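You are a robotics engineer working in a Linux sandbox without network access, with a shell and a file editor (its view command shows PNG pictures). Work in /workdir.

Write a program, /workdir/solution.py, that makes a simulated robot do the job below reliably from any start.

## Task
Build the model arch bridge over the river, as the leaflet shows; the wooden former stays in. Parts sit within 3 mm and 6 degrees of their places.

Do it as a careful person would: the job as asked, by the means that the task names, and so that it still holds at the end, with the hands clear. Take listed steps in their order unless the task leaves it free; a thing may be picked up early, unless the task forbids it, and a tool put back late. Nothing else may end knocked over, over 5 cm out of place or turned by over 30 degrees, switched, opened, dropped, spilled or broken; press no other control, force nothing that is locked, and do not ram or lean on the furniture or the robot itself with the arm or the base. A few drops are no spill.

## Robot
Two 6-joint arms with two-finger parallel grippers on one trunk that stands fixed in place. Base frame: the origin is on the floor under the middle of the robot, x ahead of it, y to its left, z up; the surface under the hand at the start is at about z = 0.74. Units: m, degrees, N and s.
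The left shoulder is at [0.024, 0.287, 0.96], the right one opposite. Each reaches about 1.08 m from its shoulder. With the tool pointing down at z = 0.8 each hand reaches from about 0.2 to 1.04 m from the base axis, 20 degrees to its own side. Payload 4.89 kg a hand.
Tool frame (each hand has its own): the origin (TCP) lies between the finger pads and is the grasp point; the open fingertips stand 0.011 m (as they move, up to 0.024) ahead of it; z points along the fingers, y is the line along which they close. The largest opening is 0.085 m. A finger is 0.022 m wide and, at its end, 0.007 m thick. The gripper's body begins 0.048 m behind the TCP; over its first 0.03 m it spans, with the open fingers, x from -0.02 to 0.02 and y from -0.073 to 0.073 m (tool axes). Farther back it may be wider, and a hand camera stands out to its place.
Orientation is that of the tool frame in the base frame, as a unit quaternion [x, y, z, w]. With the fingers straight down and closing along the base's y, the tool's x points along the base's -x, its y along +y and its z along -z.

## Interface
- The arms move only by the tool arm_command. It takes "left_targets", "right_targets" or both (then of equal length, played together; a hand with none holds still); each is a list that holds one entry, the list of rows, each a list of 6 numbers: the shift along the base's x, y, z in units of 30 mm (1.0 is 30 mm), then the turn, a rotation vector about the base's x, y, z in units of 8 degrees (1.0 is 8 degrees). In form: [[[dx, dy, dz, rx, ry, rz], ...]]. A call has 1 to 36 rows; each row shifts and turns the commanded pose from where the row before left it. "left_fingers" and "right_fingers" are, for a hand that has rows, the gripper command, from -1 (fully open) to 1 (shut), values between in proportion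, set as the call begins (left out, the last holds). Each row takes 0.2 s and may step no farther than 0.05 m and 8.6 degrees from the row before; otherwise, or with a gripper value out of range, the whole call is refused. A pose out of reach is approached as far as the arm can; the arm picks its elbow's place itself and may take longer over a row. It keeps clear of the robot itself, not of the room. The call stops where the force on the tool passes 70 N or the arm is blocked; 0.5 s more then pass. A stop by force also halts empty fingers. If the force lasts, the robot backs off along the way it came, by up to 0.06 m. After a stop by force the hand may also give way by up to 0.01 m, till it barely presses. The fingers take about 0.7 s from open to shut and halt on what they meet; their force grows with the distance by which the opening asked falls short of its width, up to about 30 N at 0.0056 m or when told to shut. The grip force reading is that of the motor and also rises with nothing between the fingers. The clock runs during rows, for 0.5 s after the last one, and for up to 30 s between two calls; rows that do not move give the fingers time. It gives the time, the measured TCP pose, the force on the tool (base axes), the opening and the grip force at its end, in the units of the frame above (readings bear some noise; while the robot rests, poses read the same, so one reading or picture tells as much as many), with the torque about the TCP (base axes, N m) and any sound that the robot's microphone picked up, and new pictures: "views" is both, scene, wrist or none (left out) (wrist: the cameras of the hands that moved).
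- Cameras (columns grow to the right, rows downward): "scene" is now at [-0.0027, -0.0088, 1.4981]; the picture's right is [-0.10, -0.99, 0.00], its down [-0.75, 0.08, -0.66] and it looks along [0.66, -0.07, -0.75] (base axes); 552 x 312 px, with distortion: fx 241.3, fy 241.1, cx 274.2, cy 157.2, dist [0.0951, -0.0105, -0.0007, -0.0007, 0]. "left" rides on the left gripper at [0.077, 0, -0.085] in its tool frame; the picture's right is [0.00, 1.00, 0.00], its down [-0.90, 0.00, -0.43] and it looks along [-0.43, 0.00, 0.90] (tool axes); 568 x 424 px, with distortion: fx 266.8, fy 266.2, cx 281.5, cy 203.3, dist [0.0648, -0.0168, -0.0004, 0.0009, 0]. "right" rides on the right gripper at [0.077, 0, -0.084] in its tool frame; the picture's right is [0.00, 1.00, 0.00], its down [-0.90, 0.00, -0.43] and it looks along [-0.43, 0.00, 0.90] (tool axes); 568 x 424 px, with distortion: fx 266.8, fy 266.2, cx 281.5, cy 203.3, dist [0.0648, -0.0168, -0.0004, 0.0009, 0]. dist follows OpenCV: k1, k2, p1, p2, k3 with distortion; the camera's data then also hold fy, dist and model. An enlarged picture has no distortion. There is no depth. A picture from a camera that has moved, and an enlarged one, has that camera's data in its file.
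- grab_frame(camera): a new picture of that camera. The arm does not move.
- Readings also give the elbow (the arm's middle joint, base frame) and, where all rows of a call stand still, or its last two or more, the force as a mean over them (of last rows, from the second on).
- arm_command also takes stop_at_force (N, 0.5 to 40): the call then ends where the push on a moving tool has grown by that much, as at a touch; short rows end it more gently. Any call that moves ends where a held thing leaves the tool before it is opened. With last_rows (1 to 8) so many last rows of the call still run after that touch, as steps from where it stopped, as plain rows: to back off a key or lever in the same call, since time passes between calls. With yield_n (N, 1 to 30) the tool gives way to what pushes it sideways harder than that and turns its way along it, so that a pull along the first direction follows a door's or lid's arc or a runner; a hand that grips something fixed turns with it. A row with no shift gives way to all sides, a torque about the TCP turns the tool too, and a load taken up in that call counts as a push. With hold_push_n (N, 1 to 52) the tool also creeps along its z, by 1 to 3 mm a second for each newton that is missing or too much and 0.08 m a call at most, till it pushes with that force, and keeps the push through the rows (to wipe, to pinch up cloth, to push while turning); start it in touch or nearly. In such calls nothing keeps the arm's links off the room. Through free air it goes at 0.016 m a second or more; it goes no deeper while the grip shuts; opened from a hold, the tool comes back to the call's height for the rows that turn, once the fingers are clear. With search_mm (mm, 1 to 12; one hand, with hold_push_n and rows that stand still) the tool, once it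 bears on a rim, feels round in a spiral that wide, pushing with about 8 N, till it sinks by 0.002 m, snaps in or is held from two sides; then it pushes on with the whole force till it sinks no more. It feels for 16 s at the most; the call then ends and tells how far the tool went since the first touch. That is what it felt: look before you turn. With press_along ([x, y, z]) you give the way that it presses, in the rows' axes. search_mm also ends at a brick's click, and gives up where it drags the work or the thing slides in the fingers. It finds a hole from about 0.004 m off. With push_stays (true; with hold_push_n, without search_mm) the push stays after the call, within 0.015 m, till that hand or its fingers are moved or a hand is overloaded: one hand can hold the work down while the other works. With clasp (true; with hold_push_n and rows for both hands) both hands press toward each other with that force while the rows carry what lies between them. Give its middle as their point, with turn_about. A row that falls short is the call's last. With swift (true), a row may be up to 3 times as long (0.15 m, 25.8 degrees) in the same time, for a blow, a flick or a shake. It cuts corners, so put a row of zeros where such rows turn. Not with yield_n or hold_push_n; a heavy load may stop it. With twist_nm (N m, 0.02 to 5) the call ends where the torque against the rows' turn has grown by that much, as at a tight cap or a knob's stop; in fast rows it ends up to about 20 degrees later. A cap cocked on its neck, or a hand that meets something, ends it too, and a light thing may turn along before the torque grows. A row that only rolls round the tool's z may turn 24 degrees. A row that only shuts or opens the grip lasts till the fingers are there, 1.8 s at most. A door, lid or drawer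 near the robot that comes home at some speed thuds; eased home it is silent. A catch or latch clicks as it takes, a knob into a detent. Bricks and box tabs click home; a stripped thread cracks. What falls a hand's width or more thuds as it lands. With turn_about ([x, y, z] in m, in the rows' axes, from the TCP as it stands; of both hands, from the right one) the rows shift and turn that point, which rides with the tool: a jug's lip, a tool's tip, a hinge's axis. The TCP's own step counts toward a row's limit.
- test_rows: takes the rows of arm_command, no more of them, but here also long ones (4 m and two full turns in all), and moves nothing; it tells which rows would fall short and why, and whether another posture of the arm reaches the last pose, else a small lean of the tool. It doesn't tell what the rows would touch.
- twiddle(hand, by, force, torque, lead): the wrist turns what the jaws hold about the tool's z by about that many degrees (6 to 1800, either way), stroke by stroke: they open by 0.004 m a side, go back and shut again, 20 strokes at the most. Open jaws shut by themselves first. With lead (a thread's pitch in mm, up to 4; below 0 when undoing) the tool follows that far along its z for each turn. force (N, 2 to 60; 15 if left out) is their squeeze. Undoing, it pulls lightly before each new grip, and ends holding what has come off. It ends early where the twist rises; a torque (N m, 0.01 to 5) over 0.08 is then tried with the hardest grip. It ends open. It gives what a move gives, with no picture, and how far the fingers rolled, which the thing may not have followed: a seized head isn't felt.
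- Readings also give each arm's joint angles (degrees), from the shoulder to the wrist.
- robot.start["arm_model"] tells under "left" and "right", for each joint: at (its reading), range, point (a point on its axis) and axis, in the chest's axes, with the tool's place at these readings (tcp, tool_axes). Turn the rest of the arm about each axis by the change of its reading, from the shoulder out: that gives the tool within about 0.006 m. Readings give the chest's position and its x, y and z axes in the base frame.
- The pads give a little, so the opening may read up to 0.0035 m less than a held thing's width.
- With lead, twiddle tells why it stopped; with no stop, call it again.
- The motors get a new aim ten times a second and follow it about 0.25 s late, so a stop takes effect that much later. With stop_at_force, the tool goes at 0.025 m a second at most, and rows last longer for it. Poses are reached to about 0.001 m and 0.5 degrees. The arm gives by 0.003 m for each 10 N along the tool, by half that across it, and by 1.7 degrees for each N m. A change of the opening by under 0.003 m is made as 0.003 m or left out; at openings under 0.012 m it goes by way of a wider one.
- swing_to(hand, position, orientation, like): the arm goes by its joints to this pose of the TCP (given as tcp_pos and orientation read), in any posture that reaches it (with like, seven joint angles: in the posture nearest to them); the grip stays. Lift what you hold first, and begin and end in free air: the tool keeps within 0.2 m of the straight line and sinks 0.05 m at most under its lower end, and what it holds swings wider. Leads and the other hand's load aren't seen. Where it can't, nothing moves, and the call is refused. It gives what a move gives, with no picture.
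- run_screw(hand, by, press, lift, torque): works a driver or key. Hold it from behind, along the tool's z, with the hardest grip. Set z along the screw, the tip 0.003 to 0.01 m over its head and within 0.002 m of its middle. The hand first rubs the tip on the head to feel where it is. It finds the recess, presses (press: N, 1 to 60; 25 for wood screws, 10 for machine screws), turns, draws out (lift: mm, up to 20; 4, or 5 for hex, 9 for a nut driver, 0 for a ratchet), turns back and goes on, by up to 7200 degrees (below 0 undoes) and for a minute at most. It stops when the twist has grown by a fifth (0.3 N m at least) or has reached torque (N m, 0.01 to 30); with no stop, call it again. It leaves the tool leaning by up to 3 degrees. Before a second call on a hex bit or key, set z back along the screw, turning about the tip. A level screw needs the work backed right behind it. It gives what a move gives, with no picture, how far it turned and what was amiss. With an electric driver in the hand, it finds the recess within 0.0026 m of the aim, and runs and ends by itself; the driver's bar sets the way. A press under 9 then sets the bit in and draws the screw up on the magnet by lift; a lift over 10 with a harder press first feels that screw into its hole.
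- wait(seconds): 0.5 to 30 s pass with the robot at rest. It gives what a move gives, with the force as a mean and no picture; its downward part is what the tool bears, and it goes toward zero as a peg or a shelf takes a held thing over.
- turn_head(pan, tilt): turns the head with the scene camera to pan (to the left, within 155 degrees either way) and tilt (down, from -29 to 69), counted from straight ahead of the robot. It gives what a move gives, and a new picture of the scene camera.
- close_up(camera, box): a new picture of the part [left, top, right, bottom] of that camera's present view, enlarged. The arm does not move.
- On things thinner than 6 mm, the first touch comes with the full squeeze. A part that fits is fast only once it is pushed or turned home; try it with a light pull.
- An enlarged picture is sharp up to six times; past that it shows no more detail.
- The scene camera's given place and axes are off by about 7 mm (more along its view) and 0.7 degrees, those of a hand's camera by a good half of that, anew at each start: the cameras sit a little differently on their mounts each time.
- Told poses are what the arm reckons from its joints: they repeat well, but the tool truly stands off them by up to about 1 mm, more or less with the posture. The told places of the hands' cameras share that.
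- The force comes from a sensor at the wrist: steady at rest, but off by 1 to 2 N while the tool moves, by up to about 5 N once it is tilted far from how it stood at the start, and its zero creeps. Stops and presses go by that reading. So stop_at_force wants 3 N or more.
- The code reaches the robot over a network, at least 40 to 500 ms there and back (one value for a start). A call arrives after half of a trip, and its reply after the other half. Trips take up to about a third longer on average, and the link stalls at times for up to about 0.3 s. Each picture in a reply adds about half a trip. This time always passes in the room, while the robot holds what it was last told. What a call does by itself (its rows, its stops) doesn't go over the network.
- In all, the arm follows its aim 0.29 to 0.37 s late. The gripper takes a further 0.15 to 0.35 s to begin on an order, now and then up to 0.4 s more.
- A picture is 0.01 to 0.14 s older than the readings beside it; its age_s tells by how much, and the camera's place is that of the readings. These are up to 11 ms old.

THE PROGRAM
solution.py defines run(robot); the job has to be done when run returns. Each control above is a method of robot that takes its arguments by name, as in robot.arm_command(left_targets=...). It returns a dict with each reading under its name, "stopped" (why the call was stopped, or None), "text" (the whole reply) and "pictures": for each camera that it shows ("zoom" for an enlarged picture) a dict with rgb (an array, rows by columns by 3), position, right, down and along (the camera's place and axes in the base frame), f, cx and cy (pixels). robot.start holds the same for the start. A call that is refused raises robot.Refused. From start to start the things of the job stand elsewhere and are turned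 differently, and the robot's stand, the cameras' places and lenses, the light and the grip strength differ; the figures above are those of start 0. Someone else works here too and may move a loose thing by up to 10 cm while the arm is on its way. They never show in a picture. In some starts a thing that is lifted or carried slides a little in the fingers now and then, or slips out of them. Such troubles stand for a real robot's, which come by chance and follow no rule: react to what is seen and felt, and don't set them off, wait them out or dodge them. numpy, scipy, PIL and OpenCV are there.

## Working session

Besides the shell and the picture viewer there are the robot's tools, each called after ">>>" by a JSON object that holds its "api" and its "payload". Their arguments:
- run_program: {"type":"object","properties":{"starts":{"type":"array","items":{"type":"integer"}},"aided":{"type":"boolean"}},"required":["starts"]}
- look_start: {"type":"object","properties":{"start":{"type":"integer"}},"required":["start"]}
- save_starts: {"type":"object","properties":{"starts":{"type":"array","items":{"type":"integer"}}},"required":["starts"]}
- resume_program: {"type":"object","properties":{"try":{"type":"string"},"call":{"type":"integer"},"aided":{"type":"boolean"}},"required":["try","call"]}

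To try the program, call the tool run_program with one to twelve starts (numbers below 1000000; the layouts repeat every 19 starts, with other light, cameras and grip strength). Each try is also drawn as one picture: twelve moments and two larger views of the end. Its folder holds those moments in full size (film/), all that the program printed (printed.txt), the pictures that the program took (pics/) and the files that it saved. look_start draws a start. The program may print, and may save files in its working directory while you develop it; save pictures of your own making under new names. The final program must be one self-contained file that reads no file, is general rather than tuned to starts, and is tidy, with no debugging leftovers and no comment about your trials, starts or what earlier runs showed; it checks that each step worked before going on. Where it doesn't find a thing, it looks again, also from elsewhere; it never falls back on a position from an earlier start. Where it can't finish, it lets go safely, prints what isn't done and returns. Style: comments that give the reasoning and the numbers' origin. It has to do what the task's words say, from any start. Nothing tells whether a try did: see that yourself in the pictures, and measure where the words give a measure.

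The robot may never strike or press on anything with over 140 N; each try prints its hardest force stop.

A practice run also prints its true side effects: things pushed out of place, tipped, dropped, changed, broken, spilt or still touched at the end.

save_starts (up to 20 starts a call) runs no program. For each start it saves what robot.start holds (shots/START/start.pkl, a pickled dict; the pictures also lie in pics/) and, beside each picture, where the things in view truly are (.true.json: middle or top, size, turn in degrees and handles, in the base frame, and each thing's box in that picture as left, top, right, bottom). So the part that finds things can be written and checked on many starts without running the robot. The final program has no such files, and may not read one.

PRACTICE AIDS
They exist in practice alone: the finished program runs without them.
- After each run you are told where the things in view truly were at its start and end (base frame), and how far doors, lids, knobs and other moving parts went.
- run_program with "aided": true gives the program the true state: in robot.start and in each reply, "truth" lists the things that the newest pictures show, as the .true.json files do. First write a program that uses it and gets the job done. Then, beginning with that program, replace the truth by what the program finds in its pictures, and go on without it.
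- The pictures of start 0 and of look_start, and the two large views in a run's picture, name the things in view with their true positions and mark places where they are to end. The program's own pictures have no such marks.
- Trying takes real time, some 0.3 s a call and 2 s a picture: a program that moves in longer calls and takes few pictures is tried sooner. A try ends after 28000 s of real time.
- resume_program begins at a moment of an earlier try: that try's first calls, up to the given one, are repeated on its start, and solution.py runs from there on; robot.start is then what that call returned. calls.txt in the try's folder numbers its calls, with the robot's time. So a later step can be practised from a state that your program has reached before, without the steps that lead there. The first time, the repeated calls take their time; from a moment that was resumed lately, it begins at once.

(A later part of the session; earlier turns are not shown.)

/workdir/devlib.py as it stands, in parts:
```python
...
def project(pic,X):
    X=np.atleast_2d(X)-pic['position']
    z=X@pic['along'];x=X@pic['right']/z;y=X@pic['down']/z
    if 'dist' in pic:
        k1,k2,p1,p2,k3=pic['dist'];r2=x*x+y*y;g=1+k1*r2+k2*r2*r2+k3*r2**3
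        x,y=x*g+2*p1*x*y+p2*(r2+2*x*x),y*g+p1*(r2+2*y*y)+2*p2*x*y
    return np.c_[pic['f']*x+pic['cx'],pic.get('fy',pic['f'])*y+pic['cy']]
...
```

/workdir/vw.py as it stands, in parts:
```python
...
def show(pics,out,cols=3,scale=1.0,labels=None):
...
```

```bash
cd /workdir && ls && cat devlib.py && cat body.py && cat vw.py
```

```text
body.py
cal0.pkl
devlib.py
kin.py
m1.py
m2.py
meas.py
mont.py
pics
runs
shots
solution.py
start0
v
vw.py
import numpy as np, pickle
from scipy.spatial.transform import Rotation as Rot
DOWN=np.diag([-1.,1,-1])
def Rz(a): return Rot.from_euler('z',a,degrees=True).as_matrix()
def Ry(a): return Rot.from_euler('y',a,degrees=True).as_matrix()
def Rx(a): return Rot.from_euler('x',a,degrees=True).as_matrix()
def tool(yaw,tilt=0,roll=0): return Rz(yaw)@DOWN@Ry(tilt)@Rx(roll)
class Dev:
    def __init__(s,robot):
        s.r=robot; s.last=robot.start; s.log=[]
    def pose(s,h): return np.array(s.last[h+'_tcp_pos']),Rot.from_quat(s.last[h+'_orientation']).as_matrix()
    def move(s,h,p,R,step=0.04,ang=8,hold=1,**k):
        while True:
            p0,R0=s.pose(h)
            d=np.array(p)-p0; w=Rot.from_matrix(R@R0.T).as_rotvec(degrees=True)
            n=int(max(1,np.ceil(np.linalg.norm(d)/step),np.ceil(np.linalg.norm(w)/ang)))
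            m=min(n,36-hold)
            rows=[list(d/n/0.03)+list(w/n/8)]*m+[[0]*6]*hold
            s.last=s.r.arm_command(**{h+'_targets':[rows]},**k)
            if m==n or s.last['stopped']: break
        p1,R1=s.pose(h)
        if s.last['stopped'] or np.linalg.norm(p1-p)>.003: print('move',h,np.round(p,4),'err mm',np.round((p1-p)*1000,2),'deg',np.round(Rot.from_matrix(R1@R.T).as_rotvec(degrees=True),2),s.last['stopped'],s.last['clock'],s.last[h+'_joint angles'],s.last[h+'_wrist_force'],s.last[h+'_opening'])
        return s.last
    def keep(s,tag,h,pic):
        p,R=s.pose(h) if h!='scene' else (None,None)
        s.log.append(dict(tag=tag,hand=h,p=p,R=R,pic=pic,opening=s.last.get(h+'_opening'),joints=s.last.get(h+'_joint angles')))
    def grab(s,h,tag=''):
        r=s.r.grab_frame(camera=h); s.keep(tag,h,r['pictures'][h]); return r['pictures'][h]
    def zoom(s,h,box,tag=''):
        r=s.r.close_up(camera=h,box=[int(b) for b in box]); s.keep(tag,h,r['pictures']['zoom']); return r['pictures']['zoom']
    def save(s): pickle.dump(s.log,open('log.pkl','wb'))
def look_pose(target,dist,yaw,tilt=0,roll=0,up=10):
    "tool pose whose camera sees target 'up' degrees above the picture's middle"
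    R=tool(yaw,tilt,roll)
    a=np.radians(25.5-up)
    ray=np.array([-np.sin(a),0,np.cos(a)])
    return np.array(target)-R@(np.array([.077,0,-.085])+ray*dist),R
def ik(h,p,R):
    s=1 if h=='left' else -1
    z=R[:,2]; W=np.array(p)-0.242*z-[0.06,s*0.42,0.96]
    rr=np.hypot(W[0],W[1])
    r=np.sqrt(max(rr*rr-0.134**2,1e-6)); phi=np.arctan2(W[1],W[0])+s*np.arctan2(0.134,r)
    u=np.array([np.cos(phi),np.sin(phi),0]);v=np.array([-u[1],u[0],0])
    a=np.cross(z,v);a/=np.linalg.norm(a)
    return np.hypot(r-0.1*a@u,W[2]-0.1*a[2])
def project(pic,X):
    X=np.atleast_2d(X)-pic['position']
    z=X@pic['along'];x=X@pic['right']/z;y=X@pic['down']/z
    if 'dist' in pic:
        k1,k2,p1,p2,k3=pic['dist'];r2=x*x+y*y;g=1+k1*r2+k2*r2*r2+k3*r2**3
        x,y=x*g+2*p1*x*y+p2*(r2+2*x*x),y*g+p1*(r2+2*y*y)+2*p2*x*y
    return np.c_[pic['f']*x+pic['cx'],pic.get('fy',pic['f'])*y+pic['cy']]
def cam_at(d,h):
    p,R=d.pose(h);c=dict(d.r.start['pictures'][h])
    c.update(position=p+R@[.077,0,-.0845],right=R@[0,1,0],down=R@[-.9026,0,-.4305],along=R@[-.4305,0,.9026]);return c
def box_of(c,X,r):
    u=project(c,X)[0];k=r*c['f']/np.linalg.norm(np.array(X)-c['position'])
    return [max(0,u[0]-k*1.34),max(0,u[1]-k),min(568,u[0]+k*1.34),min(424,u[1]+k)]
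def run(robot):
    d=Dev(robot)
    d.move('left',[0.40,0.58,1.08],tool(0));d.move('right',[0.40,-0.58,1.08],tool(0))
    c=d.grab('scene','raw')
    P=np.array([[x,y,z] for x in(.38,1.08) for y in(-.5,.5) for z in(.74,.85)])
    u=project(c,P);lo=np.maximum(u.min(0),0);hi=np.minimum(u.max(0),[551,311])
    xs=np.linspace(lo[0],hi[0],4);ys=np.linspace(lo[1],hi[1],3)
    for i in range(3):
        for j in range(2): d.zoom('scene',[xs[i]-1,ys[j]-1,xs[i+1]+2,ys[j+1]+2],'tile')
    d.save()
import pickle,sys
from PIL import Image,ImageDraw
def show(pics,out,cols=3,scale=1.0,labels=None):
    ims=[Image.fromarray(p) for p in pics]
    ims=[i.resize((int(i.width*scale),int(i.height*scale)),Image.LANCZOS) for i in ims]
    w=max(i.width for i in ims);h=max(i.height for i in ims)
    M=Image.new('RGB',(w*cols,h*((len(ims)+cols-1)//cols)))
    for k,i in enumerate(ims):
        if labels is not None: ImageDraw.Draw(i).text((3,3),str(labels[k]),fill=(0,255,255))
        M.paste(i,((k%cols)*w,(k//cols)*h))
    M.save(out)
if __name__=='__main__':
    L=pickle.load(open(sys.argv[1],'rb'))
    idx=[int(a) for a in sys.argv[5:]]
    show([L[i]['pic']['rgb'] for i in idx],sys.argv[2],int(sys.argv[3]),float(sys.argv[4]),idx)
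```

```bash
cd /workdir && cat meas.py && cat kin.py && ls runs && ls runs/008_start0 && ls shots/0 shots/0/pics && cat shots/0/pics/000_scene.true.json | head -80
```

```text
import numpy as np, pickle, cv2
from scipy.spatial import ConvexHull
from scipy.optimize import least_squares
from scipy.ndimage import map_coordinates
from devlib import *
from vw import show
def backproj(pic,uv,z):
    uv=np.atleast_2d(uv).astype(float)
    K=np.array([[pic['f'],0,pic['cx']],[0,pic.get('fy',pic['f']),pic['cy']],[0,0,1]])
    n=cv2.undistortPoints(uv[:,None],K,pic.get('dist',np.zeros(5)))[:,0]
    d=n[:,:1]*pic['right']+n[:,1:]*pic['down']+pic['along']
    return pic['position']+d*((z-pic['position'][2])/d[:,2:])
def corr(pic,x,y=None):
    "x: mount error in camera axes (mm,deg); y: extra world error"
    C=np.c_[pic['right'],pic['down'],pic['along']];u,_,vt=np.linalg.svd(C);C=u@vt
    q=dict(pic);q['position']=pic['position']+C@x[:3]/1000
    C=C@Rot.from_rotvec(x[3:6],degrees=True).as_matrix()
    if y is not None:
        q['position']=q['position']+y[:3]/1000;C=Rot.from_rotvec(y[3:6],degrees=True).as_matrix()@C
    q['right'],q['down'],q['along']=C.T
    if len(x)>6:
        q['f']=pic['f']*(1+x[6]/100)
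        if 'fy' in pic:q['fy']=pic['fy']*(1+x[6]/100)
    if len(x)>7:
        if 'dist' in pic: q['dist']=pic['dist']+[x[7]/100,0,0,0,0];q['cx']=pic['cx']+x[9];q['cy']=pic['cy']+x[10]
        else: q['dist']=np.array([x[8]/100,0,0,0,0])
    return q
def loop(P): P=np.array(P,float);return [(P[i],P[(i+1)%len(P)]) for i in range(len(P))]
def rect(x0,x1,y0,y1,z): return [(x0,y0,z),(x1,y0,z),(x1,y1,z),(x0,y1,z)]
def prism(prof,w):
    a=[(x,-w/2,z) for x,z in prof];b=[(x,w/2,z) for x,z in prof]
    return loop(a)+loop(b)+[(np.array(p),np.array(q)) for p,q in zip(a,b)],np.array(a+b)
def frustum(a,b): return loop(a)+loop(b)+[(np.array(p),np.array(q)) for p,q in zip(a,b)],np.array(list(a)+list(b))
def hidden(X,c,solids,eps=.3):
    h=np.zeros(len(X),bool)
    for V in solids:
        E=ConvexHull(V).equations;a=X@E[:,:3].T+E[:,3]+eps;b=(c-X)@E[:,:3].T
        with np.errstate(divide='ignore',invalid='ignore'): t=-a/b
        lo=np.where(b<0,t,0).max(1);hi=np.where(b>0,t,1).min(1)
        h|=(np.maximum(lo,0)<np.minimum(hi,1))
    return h
def samples(edges,counts):
    P=[];T=[]
    for (a,b),n in zip(edges,counts):
        t=(np.arange(n)+.5)/n*.9+.05;P.append(a+t[:,None]*(b-a));T.append(np.tile((b-a)/np.linalg.norm(b-a),(n,1)))
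    return np.vstack(P),np.vstack(T)
def measure(pic,X,T,rng,w=2):
    u=project(pic,X);t=project(pic,X+T*1e-3)-u;t/=np.linalg.norm(t,axis=1)[:,None];n=np.c_[-t[:,1],t[:,0]]
    s=np.arange(-rng-w-1,rng+w+1.01,.5);im=pic['rgb'].astype(np.float32)
    pr=0
    for k in (-2,-1,0,1,2):
        g=(u[:,None]+n[:,None]*s[None,:,None]+k*t[:,None]).astype(np.float32)
        pr=pr+cv2.remap(im,g[...,0],g[...,1],cv2.INTER_LINEAR,borderMode=cv2.BORDER_REPLICATE)/5
    pr=pr/(pr.mean((1,2),keepdims=True)+25)
    from scipy.ndimage import gaussian_filter1d
    g=np.linalg.norm(gaussian_filter1d(pr,w,axis=1,order=1),axis=2)
    gw=g*np.exp(-.5*(s/rng)**2);gw[:,np.abs(s)>rng]=0
    gw[:,1:-1]*=(g[:,1:-1]>=g[:,2:])&(g[:,1:-1]>=g[:,:-2])
    i=np.clip(gw.argmax(1),1,len(s)-2);r=np.arange(len(i));a,b,c=g[r,i-1],g[r,i],g[r,i+1]
    d=s[i]+.5*np.clip(.5*(a-c)/(a-2*b+c-1e-9),-1,1)
    H,W=im.shape[:2]
    ok=(u[:,0]>4)&(u[:,0]<W-4)&(u[:,1]>4)&(u[:,1]<H-4)&(gw[r,i]>.008)
    return u+n*d[:,None],n,ok
def world(P,q): return (P@Rz(q['yaw']).T+[q['x'],q['y'],q['z']])/1000
def fit(model,q,free,pics,cal,freecal=False,ranges=(3,2,1,.7,.7),perview=.0,step=2.5,verbose=True):
    q=dict(q);cal=np.array(cal,float);counts=[max(2,int(np.linalg.norm(b-a)/step)) for a,b in model(q)[0]]
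    pv=np.zeros((len(pics),6))
    for rg in ranges:
        E,S=model(q);P,T=samples(E,counts);M=[]
        for k,pic in enumerate(pics):
            c=corr(pic,cal,pv[k]);X=world(P,q);cl=(c['position']*1000-[q['x'],q['y'],q['z']])@Rz(q['yaw'])
            sc=c['f']/np.linalg.norm(cl)
            u,n,ok=measure(c,X,T@Rz(q['yaw']).T,max(1.5,rg*sc));ok&=~hidden(P,cl,S);M.append((u,n,ok,sc))
        def un(v):
            qq=dict(q);qq.update(zip(free,v));v=v[len(free):];c=cal
            if freecal:c=v[:len(cal)];v=v[len(cal):]
            return qq,c,(v.reshape(-1,6) if perview else pv)
        def res(v):
            qq,c,w=un(v);X=world(samples(model(qq)[0],counts)[0],qq);R=[]
            for k,(pic,(u,n,ok,sc)) in enumerate(zip(pics,M)):
                r=((project(corr(pic,c,w[k]),X[ok])-u[ok])*n[ok]).sum(1)/sc
                s0=max(.12,rg/5);R.append(np.sign(r)*np.sqrt(np.log1p((r/s0)**2))*s0)
            if perview:R.append((w*[1,1,1,8,8,8]).ravel()*perview)
            return np.concatenate(R)
        v=np.r_[[q[k] for k in free],cal if freecal else [],pv.ravel() if perview else []]
        o=least_squares(res,v,max_nfev=12,x_scale='jac');q,cal,pv=un(o.x)
    if verbose:print({k:round(float(q[k]),2) for k in free},'cal',cal.round(2),'rms',np.std(o.fun).round(3))
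    return q,cal,pv
def draw(model,q,pic,cal,pv=None,k=2):
    c=corr(pic,cal,pv);E,S=model(q);P,T=samples(E,[max(2,int(np.linalg.norm(b-a)/1.5)) for a,b in E])
    cl=(c['position']*1000-[q['x'],q['y'],q['z']])@Rz(q['yaw']);u=project(c,world(P[~hidden(P,cl,S)],q))
    im=cv2.resize(pic['rgb'],None,fx=k,fy=k,interpolation=cv2.INTER_CUBIC)
    for a in u:
        if np.abs(a).max()<3000: cv2.circle(im,tuple(np.round((a+.5)*k-.5).astype(int)),1,(0,255,255),-1)
    return im
import numpy as np
from scipy.spatial.transform import Rotation as Rot
import pickle
S=pickle.load(open('shots/0/start.pkl','rb'))
for h in ['left','right']:
    m=S['arm_model'][h]
    # zero pose
    P=np.array(m['point']);A=np.array(m['axis']);q=np.array(m['at']);t=np.array(m['tcp']);T=np.array(m['tool_axes']).T
    for i in range(7):
        if i==2: continue
        R=Rot.from_rotvec(-A[i]*q[i],degrees=True).as_matrix()
        for j in range(i+1,7): P[j]=P[i]+R@(P[j]-P[i]);A[j]=R@A[j]
        t=P[i]+R@(t-P[i]);T=R@T
    print(h);print(np.c_[P,A].round(4));print(t.round(4));print(T.round(3))
002_start1
003_start0
004_start0
005_start0
006_start0
007_start0
008_start0
008_start1
008_start10
008_start11
008_start2
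008_start3
008_start4
008_start5
008_start6
008_start7
008_start8
008_start9
009_start12
009_start13
009_start14
009_start15
009_start16
009_start17
009_start18
calls.txt
film
film.png
log.pkl
pics
printed.txt
solution.py
shots/0:
pics
start.pkl

shots/0/pics:
000_left.json
000_left.png
000_left.true.json
000_right.json
000_right.png
000_right.true.json
000_scene.json
000_scene.png
000_scene.true.json
{"time_s": 0.0, "things": [{"name": "brick abutment", "centre": [0.473, 0.123, 0.765], "size": [0.06, 0.044, 0.051], "yaw": 152.0, "tilt": 0, "foot_top_z": [0.74, 0.791], "box": [209, 187, 232, 209]}, {"name": "curved brick spandrel", "centre": [0.68, 0.181, 0.763], "size": [0.084, 0.043, 0.046], "yaw": 87.0, "tilt": 0, "foot_top_z": [0.74, 0.786], "box": [195, 147, 218, 163]}, {"name": "brick abutment", "centre": [0.565, -0.105, 0.765], "size": [0.06, 0.044, 0.051], "yaw": -105.0, "tilt": 0, "foot_top_z": [0.74, 0.791], "box": [274, 163, 291, 180]}, {"name": "curved brick spandrel", "centre": [0.678, -0.23, 0.763], "size": [0.084, 0.043, 0.046], "yaw": 115.0, "tilt": 0, "foot_top_z": [0.74, 0.786], "box": [297, 138, 321, 158]}, {"name": "wooden arch former", "centre": [0.78, 0.179, 0.77], "size": [0.099, 0.032, 0.06], "yaw": -20.0, "tilt": 0, "foot_top_z": [0.74, 0.8], "box": [201, 130, 214, 148]}, {"name": "brick arch segment", "centre": [0.594, 0.007, 0.749], "size": [0.031, 0.043, 0.018], "yaw": 33.0, "tilt": 0, "foot_top_z": [0.74, 0.758], "box": [246, 163, 260, 175]}, {"name": "brick arch segment", "centre": [0.601, -0.184, 0.749], "size": [0.031, 0.043, 0.018], "yaw": 153.0, "tilt": 0, "foot_top_z": [0.74, 0.758], "box": [295, 158, 307, 169]}, {"name": "brick arch segment", "centre": [0.511, -0.005, 0.749], "size": [0.031, 0.043, 0.018], "yaw": -88.0, "tilt": 0, "foot_top_z":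 [0.74, 0.758], "box": [253, 180, 262, 194]}, {"name": "brick arch segment", "centre": [0.592, 0.194, 0.749], "size": [0.031, 0.043, 0.018], "yaw": 162.0, "tilt": 0, "foot_top_z": [0.74, 0.758], "box": [196, 168, 210, 178]}, {"name": "keystone", "centre": [0.617, 0.092, 0.749], "size": [0.031, 0.046, 0.018], "yaw": -25.0, "tilt": 0, "foot_top_z": [0.74, 0.758], "box": [224, 161, 238, 172]}, {"name": "road deck", "centre": [0.83, -0.026, 0.746], "size": [0.224, 0.055, 0.012], "yaw": -93.0, "tilt": 0, "foot_top_z": [0.74, 0.752], "box": [232, 123, 283, 135]}, {"name": "parapet wall", "centre": [0.744, 0.27, 0.751], "size": [0.2, 0.009, 0.022], "yaw": -6.0, "tilt": 0, "foot_top_z": [0.74, 0.762], "box": [179, 130, 194, 167]}, {"name": "parapet wall", "centre": [0.789, -0.354, 0.751], "size": [0.2, 0.009, 0.022], "yaw": -11.0, "tilt": 0, "foot_top_z": [0.74, 0.762], "box": [328, 113, 334, 146]}, {"name": "model poplar tree", "centre": [0.89, -0.173, 0.791], "size": [0.03, 0.03, 0.102], "yaw": 177.0, "tilt": 0, "foot_top_z": [0.74, 0.842], "box": [285, 101, 291, 119]}, {"name": "model poplar tree", "centre": [0.571, -0.252, 0.791], "size": [0.03, 0.03, 0.102], "yaw": 131.0, "tilt": 0, "foot_top_z": [0.74, 0.842], "box": [317, 152, 326, 170]}, {"name": "plastered partition", "centre": [0.611, -0.433, 0.79], "size": [0.071, 0.006, 0.092], "yaw": -90.0, "tilt": 0, "foot_top_z": [0.744, 0.836], "box": [353, 141, 376, 158]}]}
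```

View /workdir/start0/pics/000_scene.png

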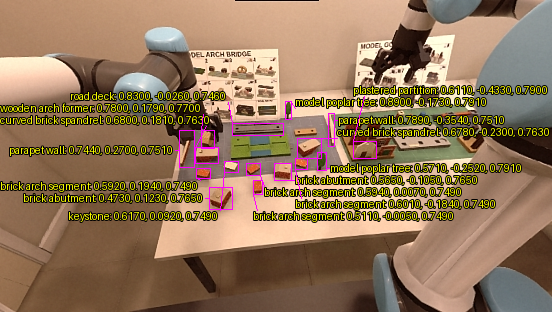

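```bash
cd /workdir && python3 vw.py runs/008_start0/log.pkl v/t0.png 3 1 1 3 5 2 4 6 && python3 vw.py runs/009_start14/log.pkl v/t14.png 3 1 1 3 5 2 4 6; python3 kin.py
```

```text
left
[[ 6.000e-02  4.200e-01  0.000e+00  0.000e+00  0.000e+00 -1.000e+00]
 [ 6.000e-02  2.820e-01  0.000e+00  1.000e-04  1.000e+00  0.000e+00]
 [ 6.000e-02  2.820e-01  0.000e+00  0.000e+00  0.000e+00  0.000e+00]
 [ 6.000e-02  4.130e-01  4.250e-01  1.000e-04  1.000e+00  0.000e+00]
 [ 6.000e-02  4.130e-01  8.170e-01 -1.000e-04 -1.000e+00 -0.000e+00]
 [ 6.000e-02  2.860e-01  8.170e-01  1.000e+00 -1.000e-04  1.000e-04]
 [ 1.600e-01  1.859e-01  8.170e-01  1.000e-04  1.000e+00  0.000e+00]]
[0.16   0.0439 0.817 ]
[[-1. -0. -0.]
 [ 0.  0. -1.]
 [ 0. -1. -0.]]
right
[[ 6.000e-02 -4.200e-01  0.000e+00  0.000e+00  0.000e+00  1.000e+00]
 [ 6.000e-02 -2.820e-01  0.000e+00 -1.000e-04  1.000e+00  0.000e+00]
 [ 6.000e-02 -2.820e-01  0.000e+00  0.000e+00  0.000e+00  0.000e+00]
 [ 6.000e-02 -4.130e-01  4.250e-01 -1.000e-04  1.000e+00  0.000e+00]
 [ 6.010e-02 -4.130e-01  8.170e-01  1.000e-04 -1.000e+00 -0.000e+00]
 [ 6.010e-02 -2.860e-01  8.170e-01 -1.000e+00 -1.000e-04  0.000e+00]
 [ 1.600e-01 -1.860e-01  8.169e-01 -1.000e-04  1.000e+00 -0.000e+00]]
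[ 0.16   -0.0439  0.8169]
[[-1. -0. -0.]
 [-0.  0.  1.]
 [-0.  1. -0.]]
```

View /workdir/v/t0.png

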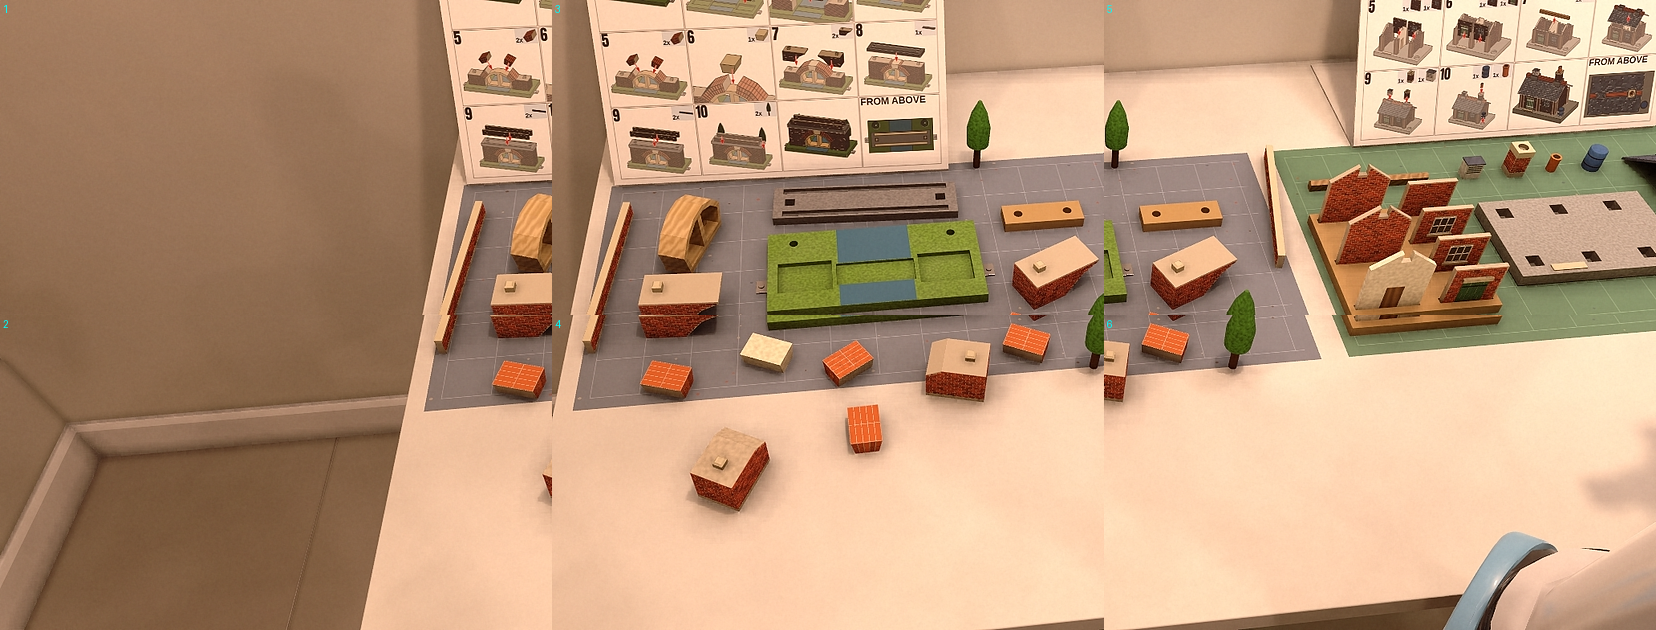

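View /workdir/v/t14.png

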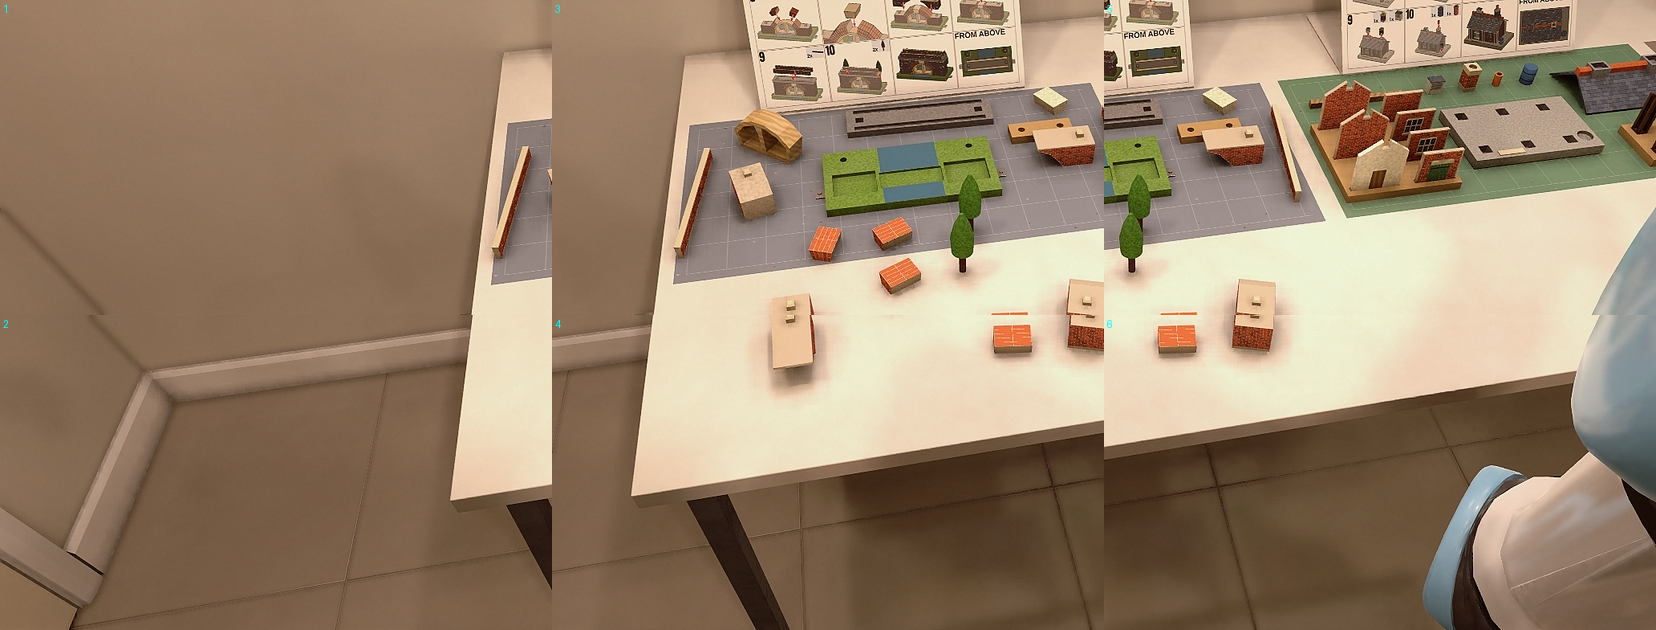

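```bash
cd /workdir && cat > data.py <<'E'
import pickle,json,glob,numpy as np,cv2,os
def tiles(s):
    f=glob.glob(f'runs/00[89]_start{s}/log.pkl')
    return pickle.load(open(f[0],'rb')) if f else None
def truth(s):
    T=[]
    for f in glob.glob(f'shots/{s%19}/pics/*.true.json'):
        for t in json.load(open(f))['things']:
            if not any(t['name']==u['name'] and t['centre']==u['centre'] for u in T): T.append(t)
    return T
def base_xy(s):
    p=[t for t in truth(s) if t['name']=='plastered partition']
    return np.array(p[0]['centre'][:2])+[.0946,.403] if p else None
E
cat > t1.py <<'E'
from data import *
from devlib import project
from vw import show
ims=[];lab=[]
for s in range(19):
    L=tiles(s);b=base_xy(s)
    print(s,b, sorted(set(t['name'] for t in truth(s))-{'brick abutment','curved brick spandrel','wooden arch former','brick arch segment','keystone','road deck','parapet wall','model poplar tree','plastered partition'}))
    if L is None: continue
    xs=np.arange(b[0]+.36,b[0]-.42,-.002);ys=np.arange(b[1]+.42,b[1]-.55,-.002)
    X,Y=np.meshgrid(xs,ys,indexing='ij');P=np.c_[X.ravel(),Y.ravel(),np.full(X.size,.74)]
    out=np.zeros(X.shape+(3,),np.uint8)
    for e in L:
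        p=e['pic'];u=project(p,P).reshape(X.shape+(2,)).astype(np.float32);H,W=p['rgb'].shape[:2]
        ok=(u[...,0]>0)&(u[...,0]<W-1)&(u[...,1]>0)&(u[...,1]<H-1)
        out[ok]=cv2.remap(cv2.GaussianBlur(p['rgb'],(0,0),.6),u[...,0],u[...,1],1)[ok]
    ims.append(out);lab.append(s)
show(ims[:9],'v/a.png',3,1,lab[:9]);show(ims[9:],'v/b.png',3,1,lab[9:])
E
python3 t1.py
```

```text
0 [ 0.7056 -0.03  ] []
1 None ['brick gable']Traceback (most recent call last):
  File "/workdir/t1.py", line 9, in <module>
    xs=np.arange(b[0]+.36,b[0]-.42,-.002);ys=np.arange(b[1]+.42,b[1]-.55,-.002)
                 ~^^^
TypeError: 'NoneType' object is not subscriptable
```

View /workdir/v/a.png

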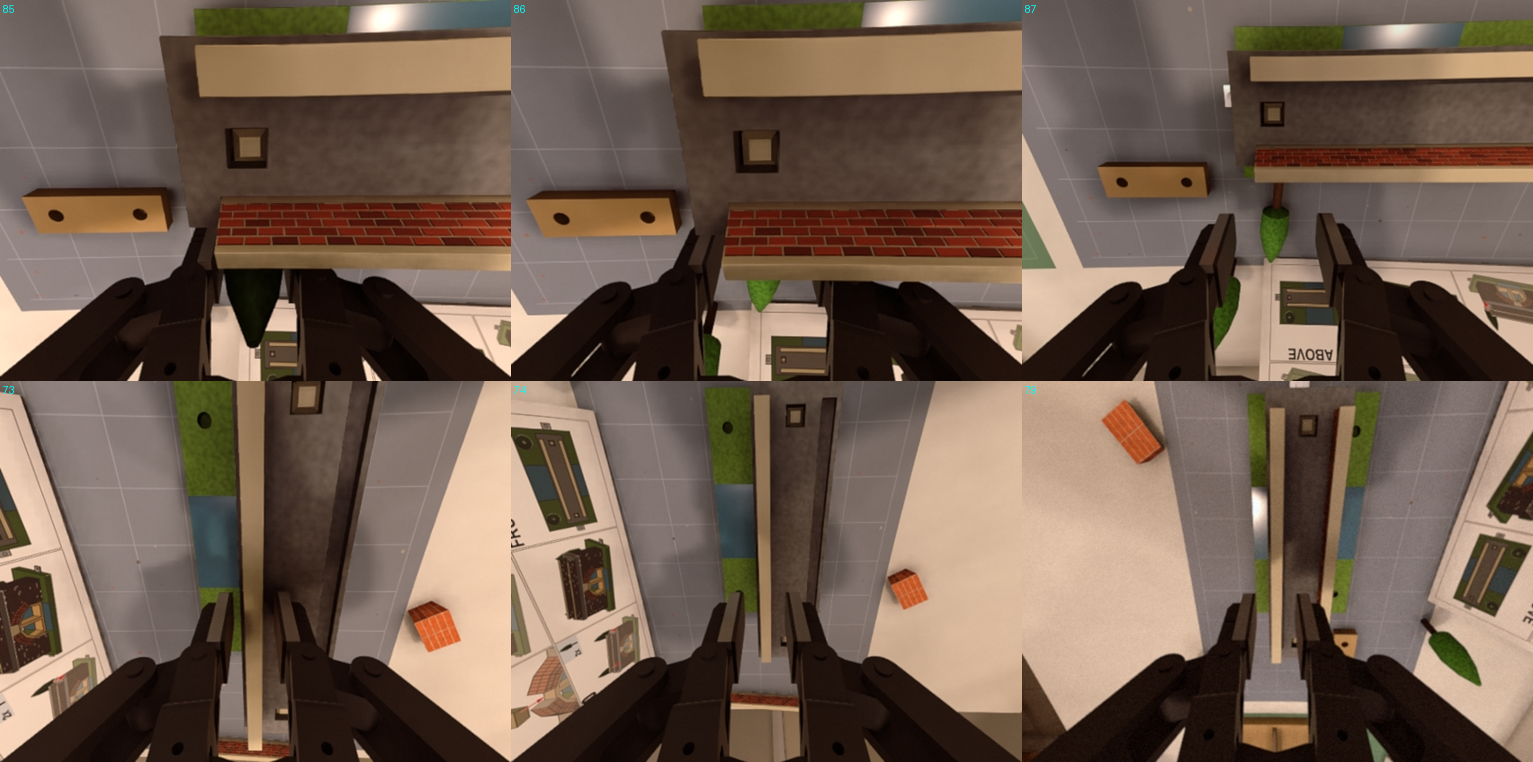

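View /workdir/v/b.png

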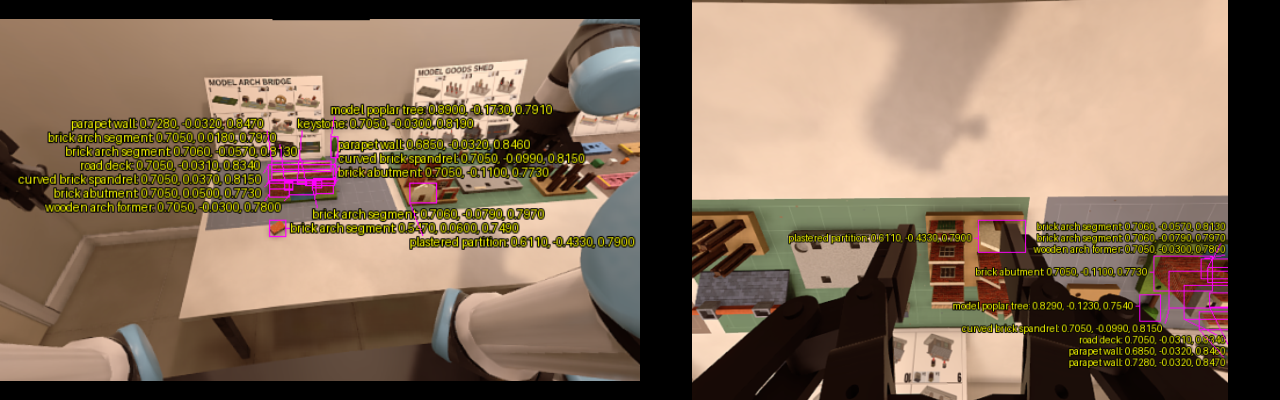

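```bash
cd /workdir && sed -i 's/^    xs=.*/    xs=np.arange(1.2,.36,-.002);ys=np.arange(.52,-.58,-.002)/' t1.py && python3 t1.py
```

```text
0 [ 0.7056 -0.03  ] []
1 None ['brick gable']
2 [0.7056 0.12  ] []
3 None ['brick gable']
4 [ 0.8056 -0.03  ] []
5 [0.8056 0.02  ] []
6 [0.7556 0.07  ] []
7 [ 0.8056 -0.03  ] []
8 [0.7556 0.12  ] []
9 [0.7556 0.02  ] []
10 [0.7056 0.02  ] []
11 [ 0.7056 -0.03  ] []
12 [0.8056 0.07  ] []
13 [ 0.8056 -0.08  ] []
14 [ 0.8556 -0.08  ] []
15 [0.7056 0.02  ] []
16 [ 0.7056 -0.03  ] []
17 None ['brick gable']
18 [0.8056 0.12  ] []
```

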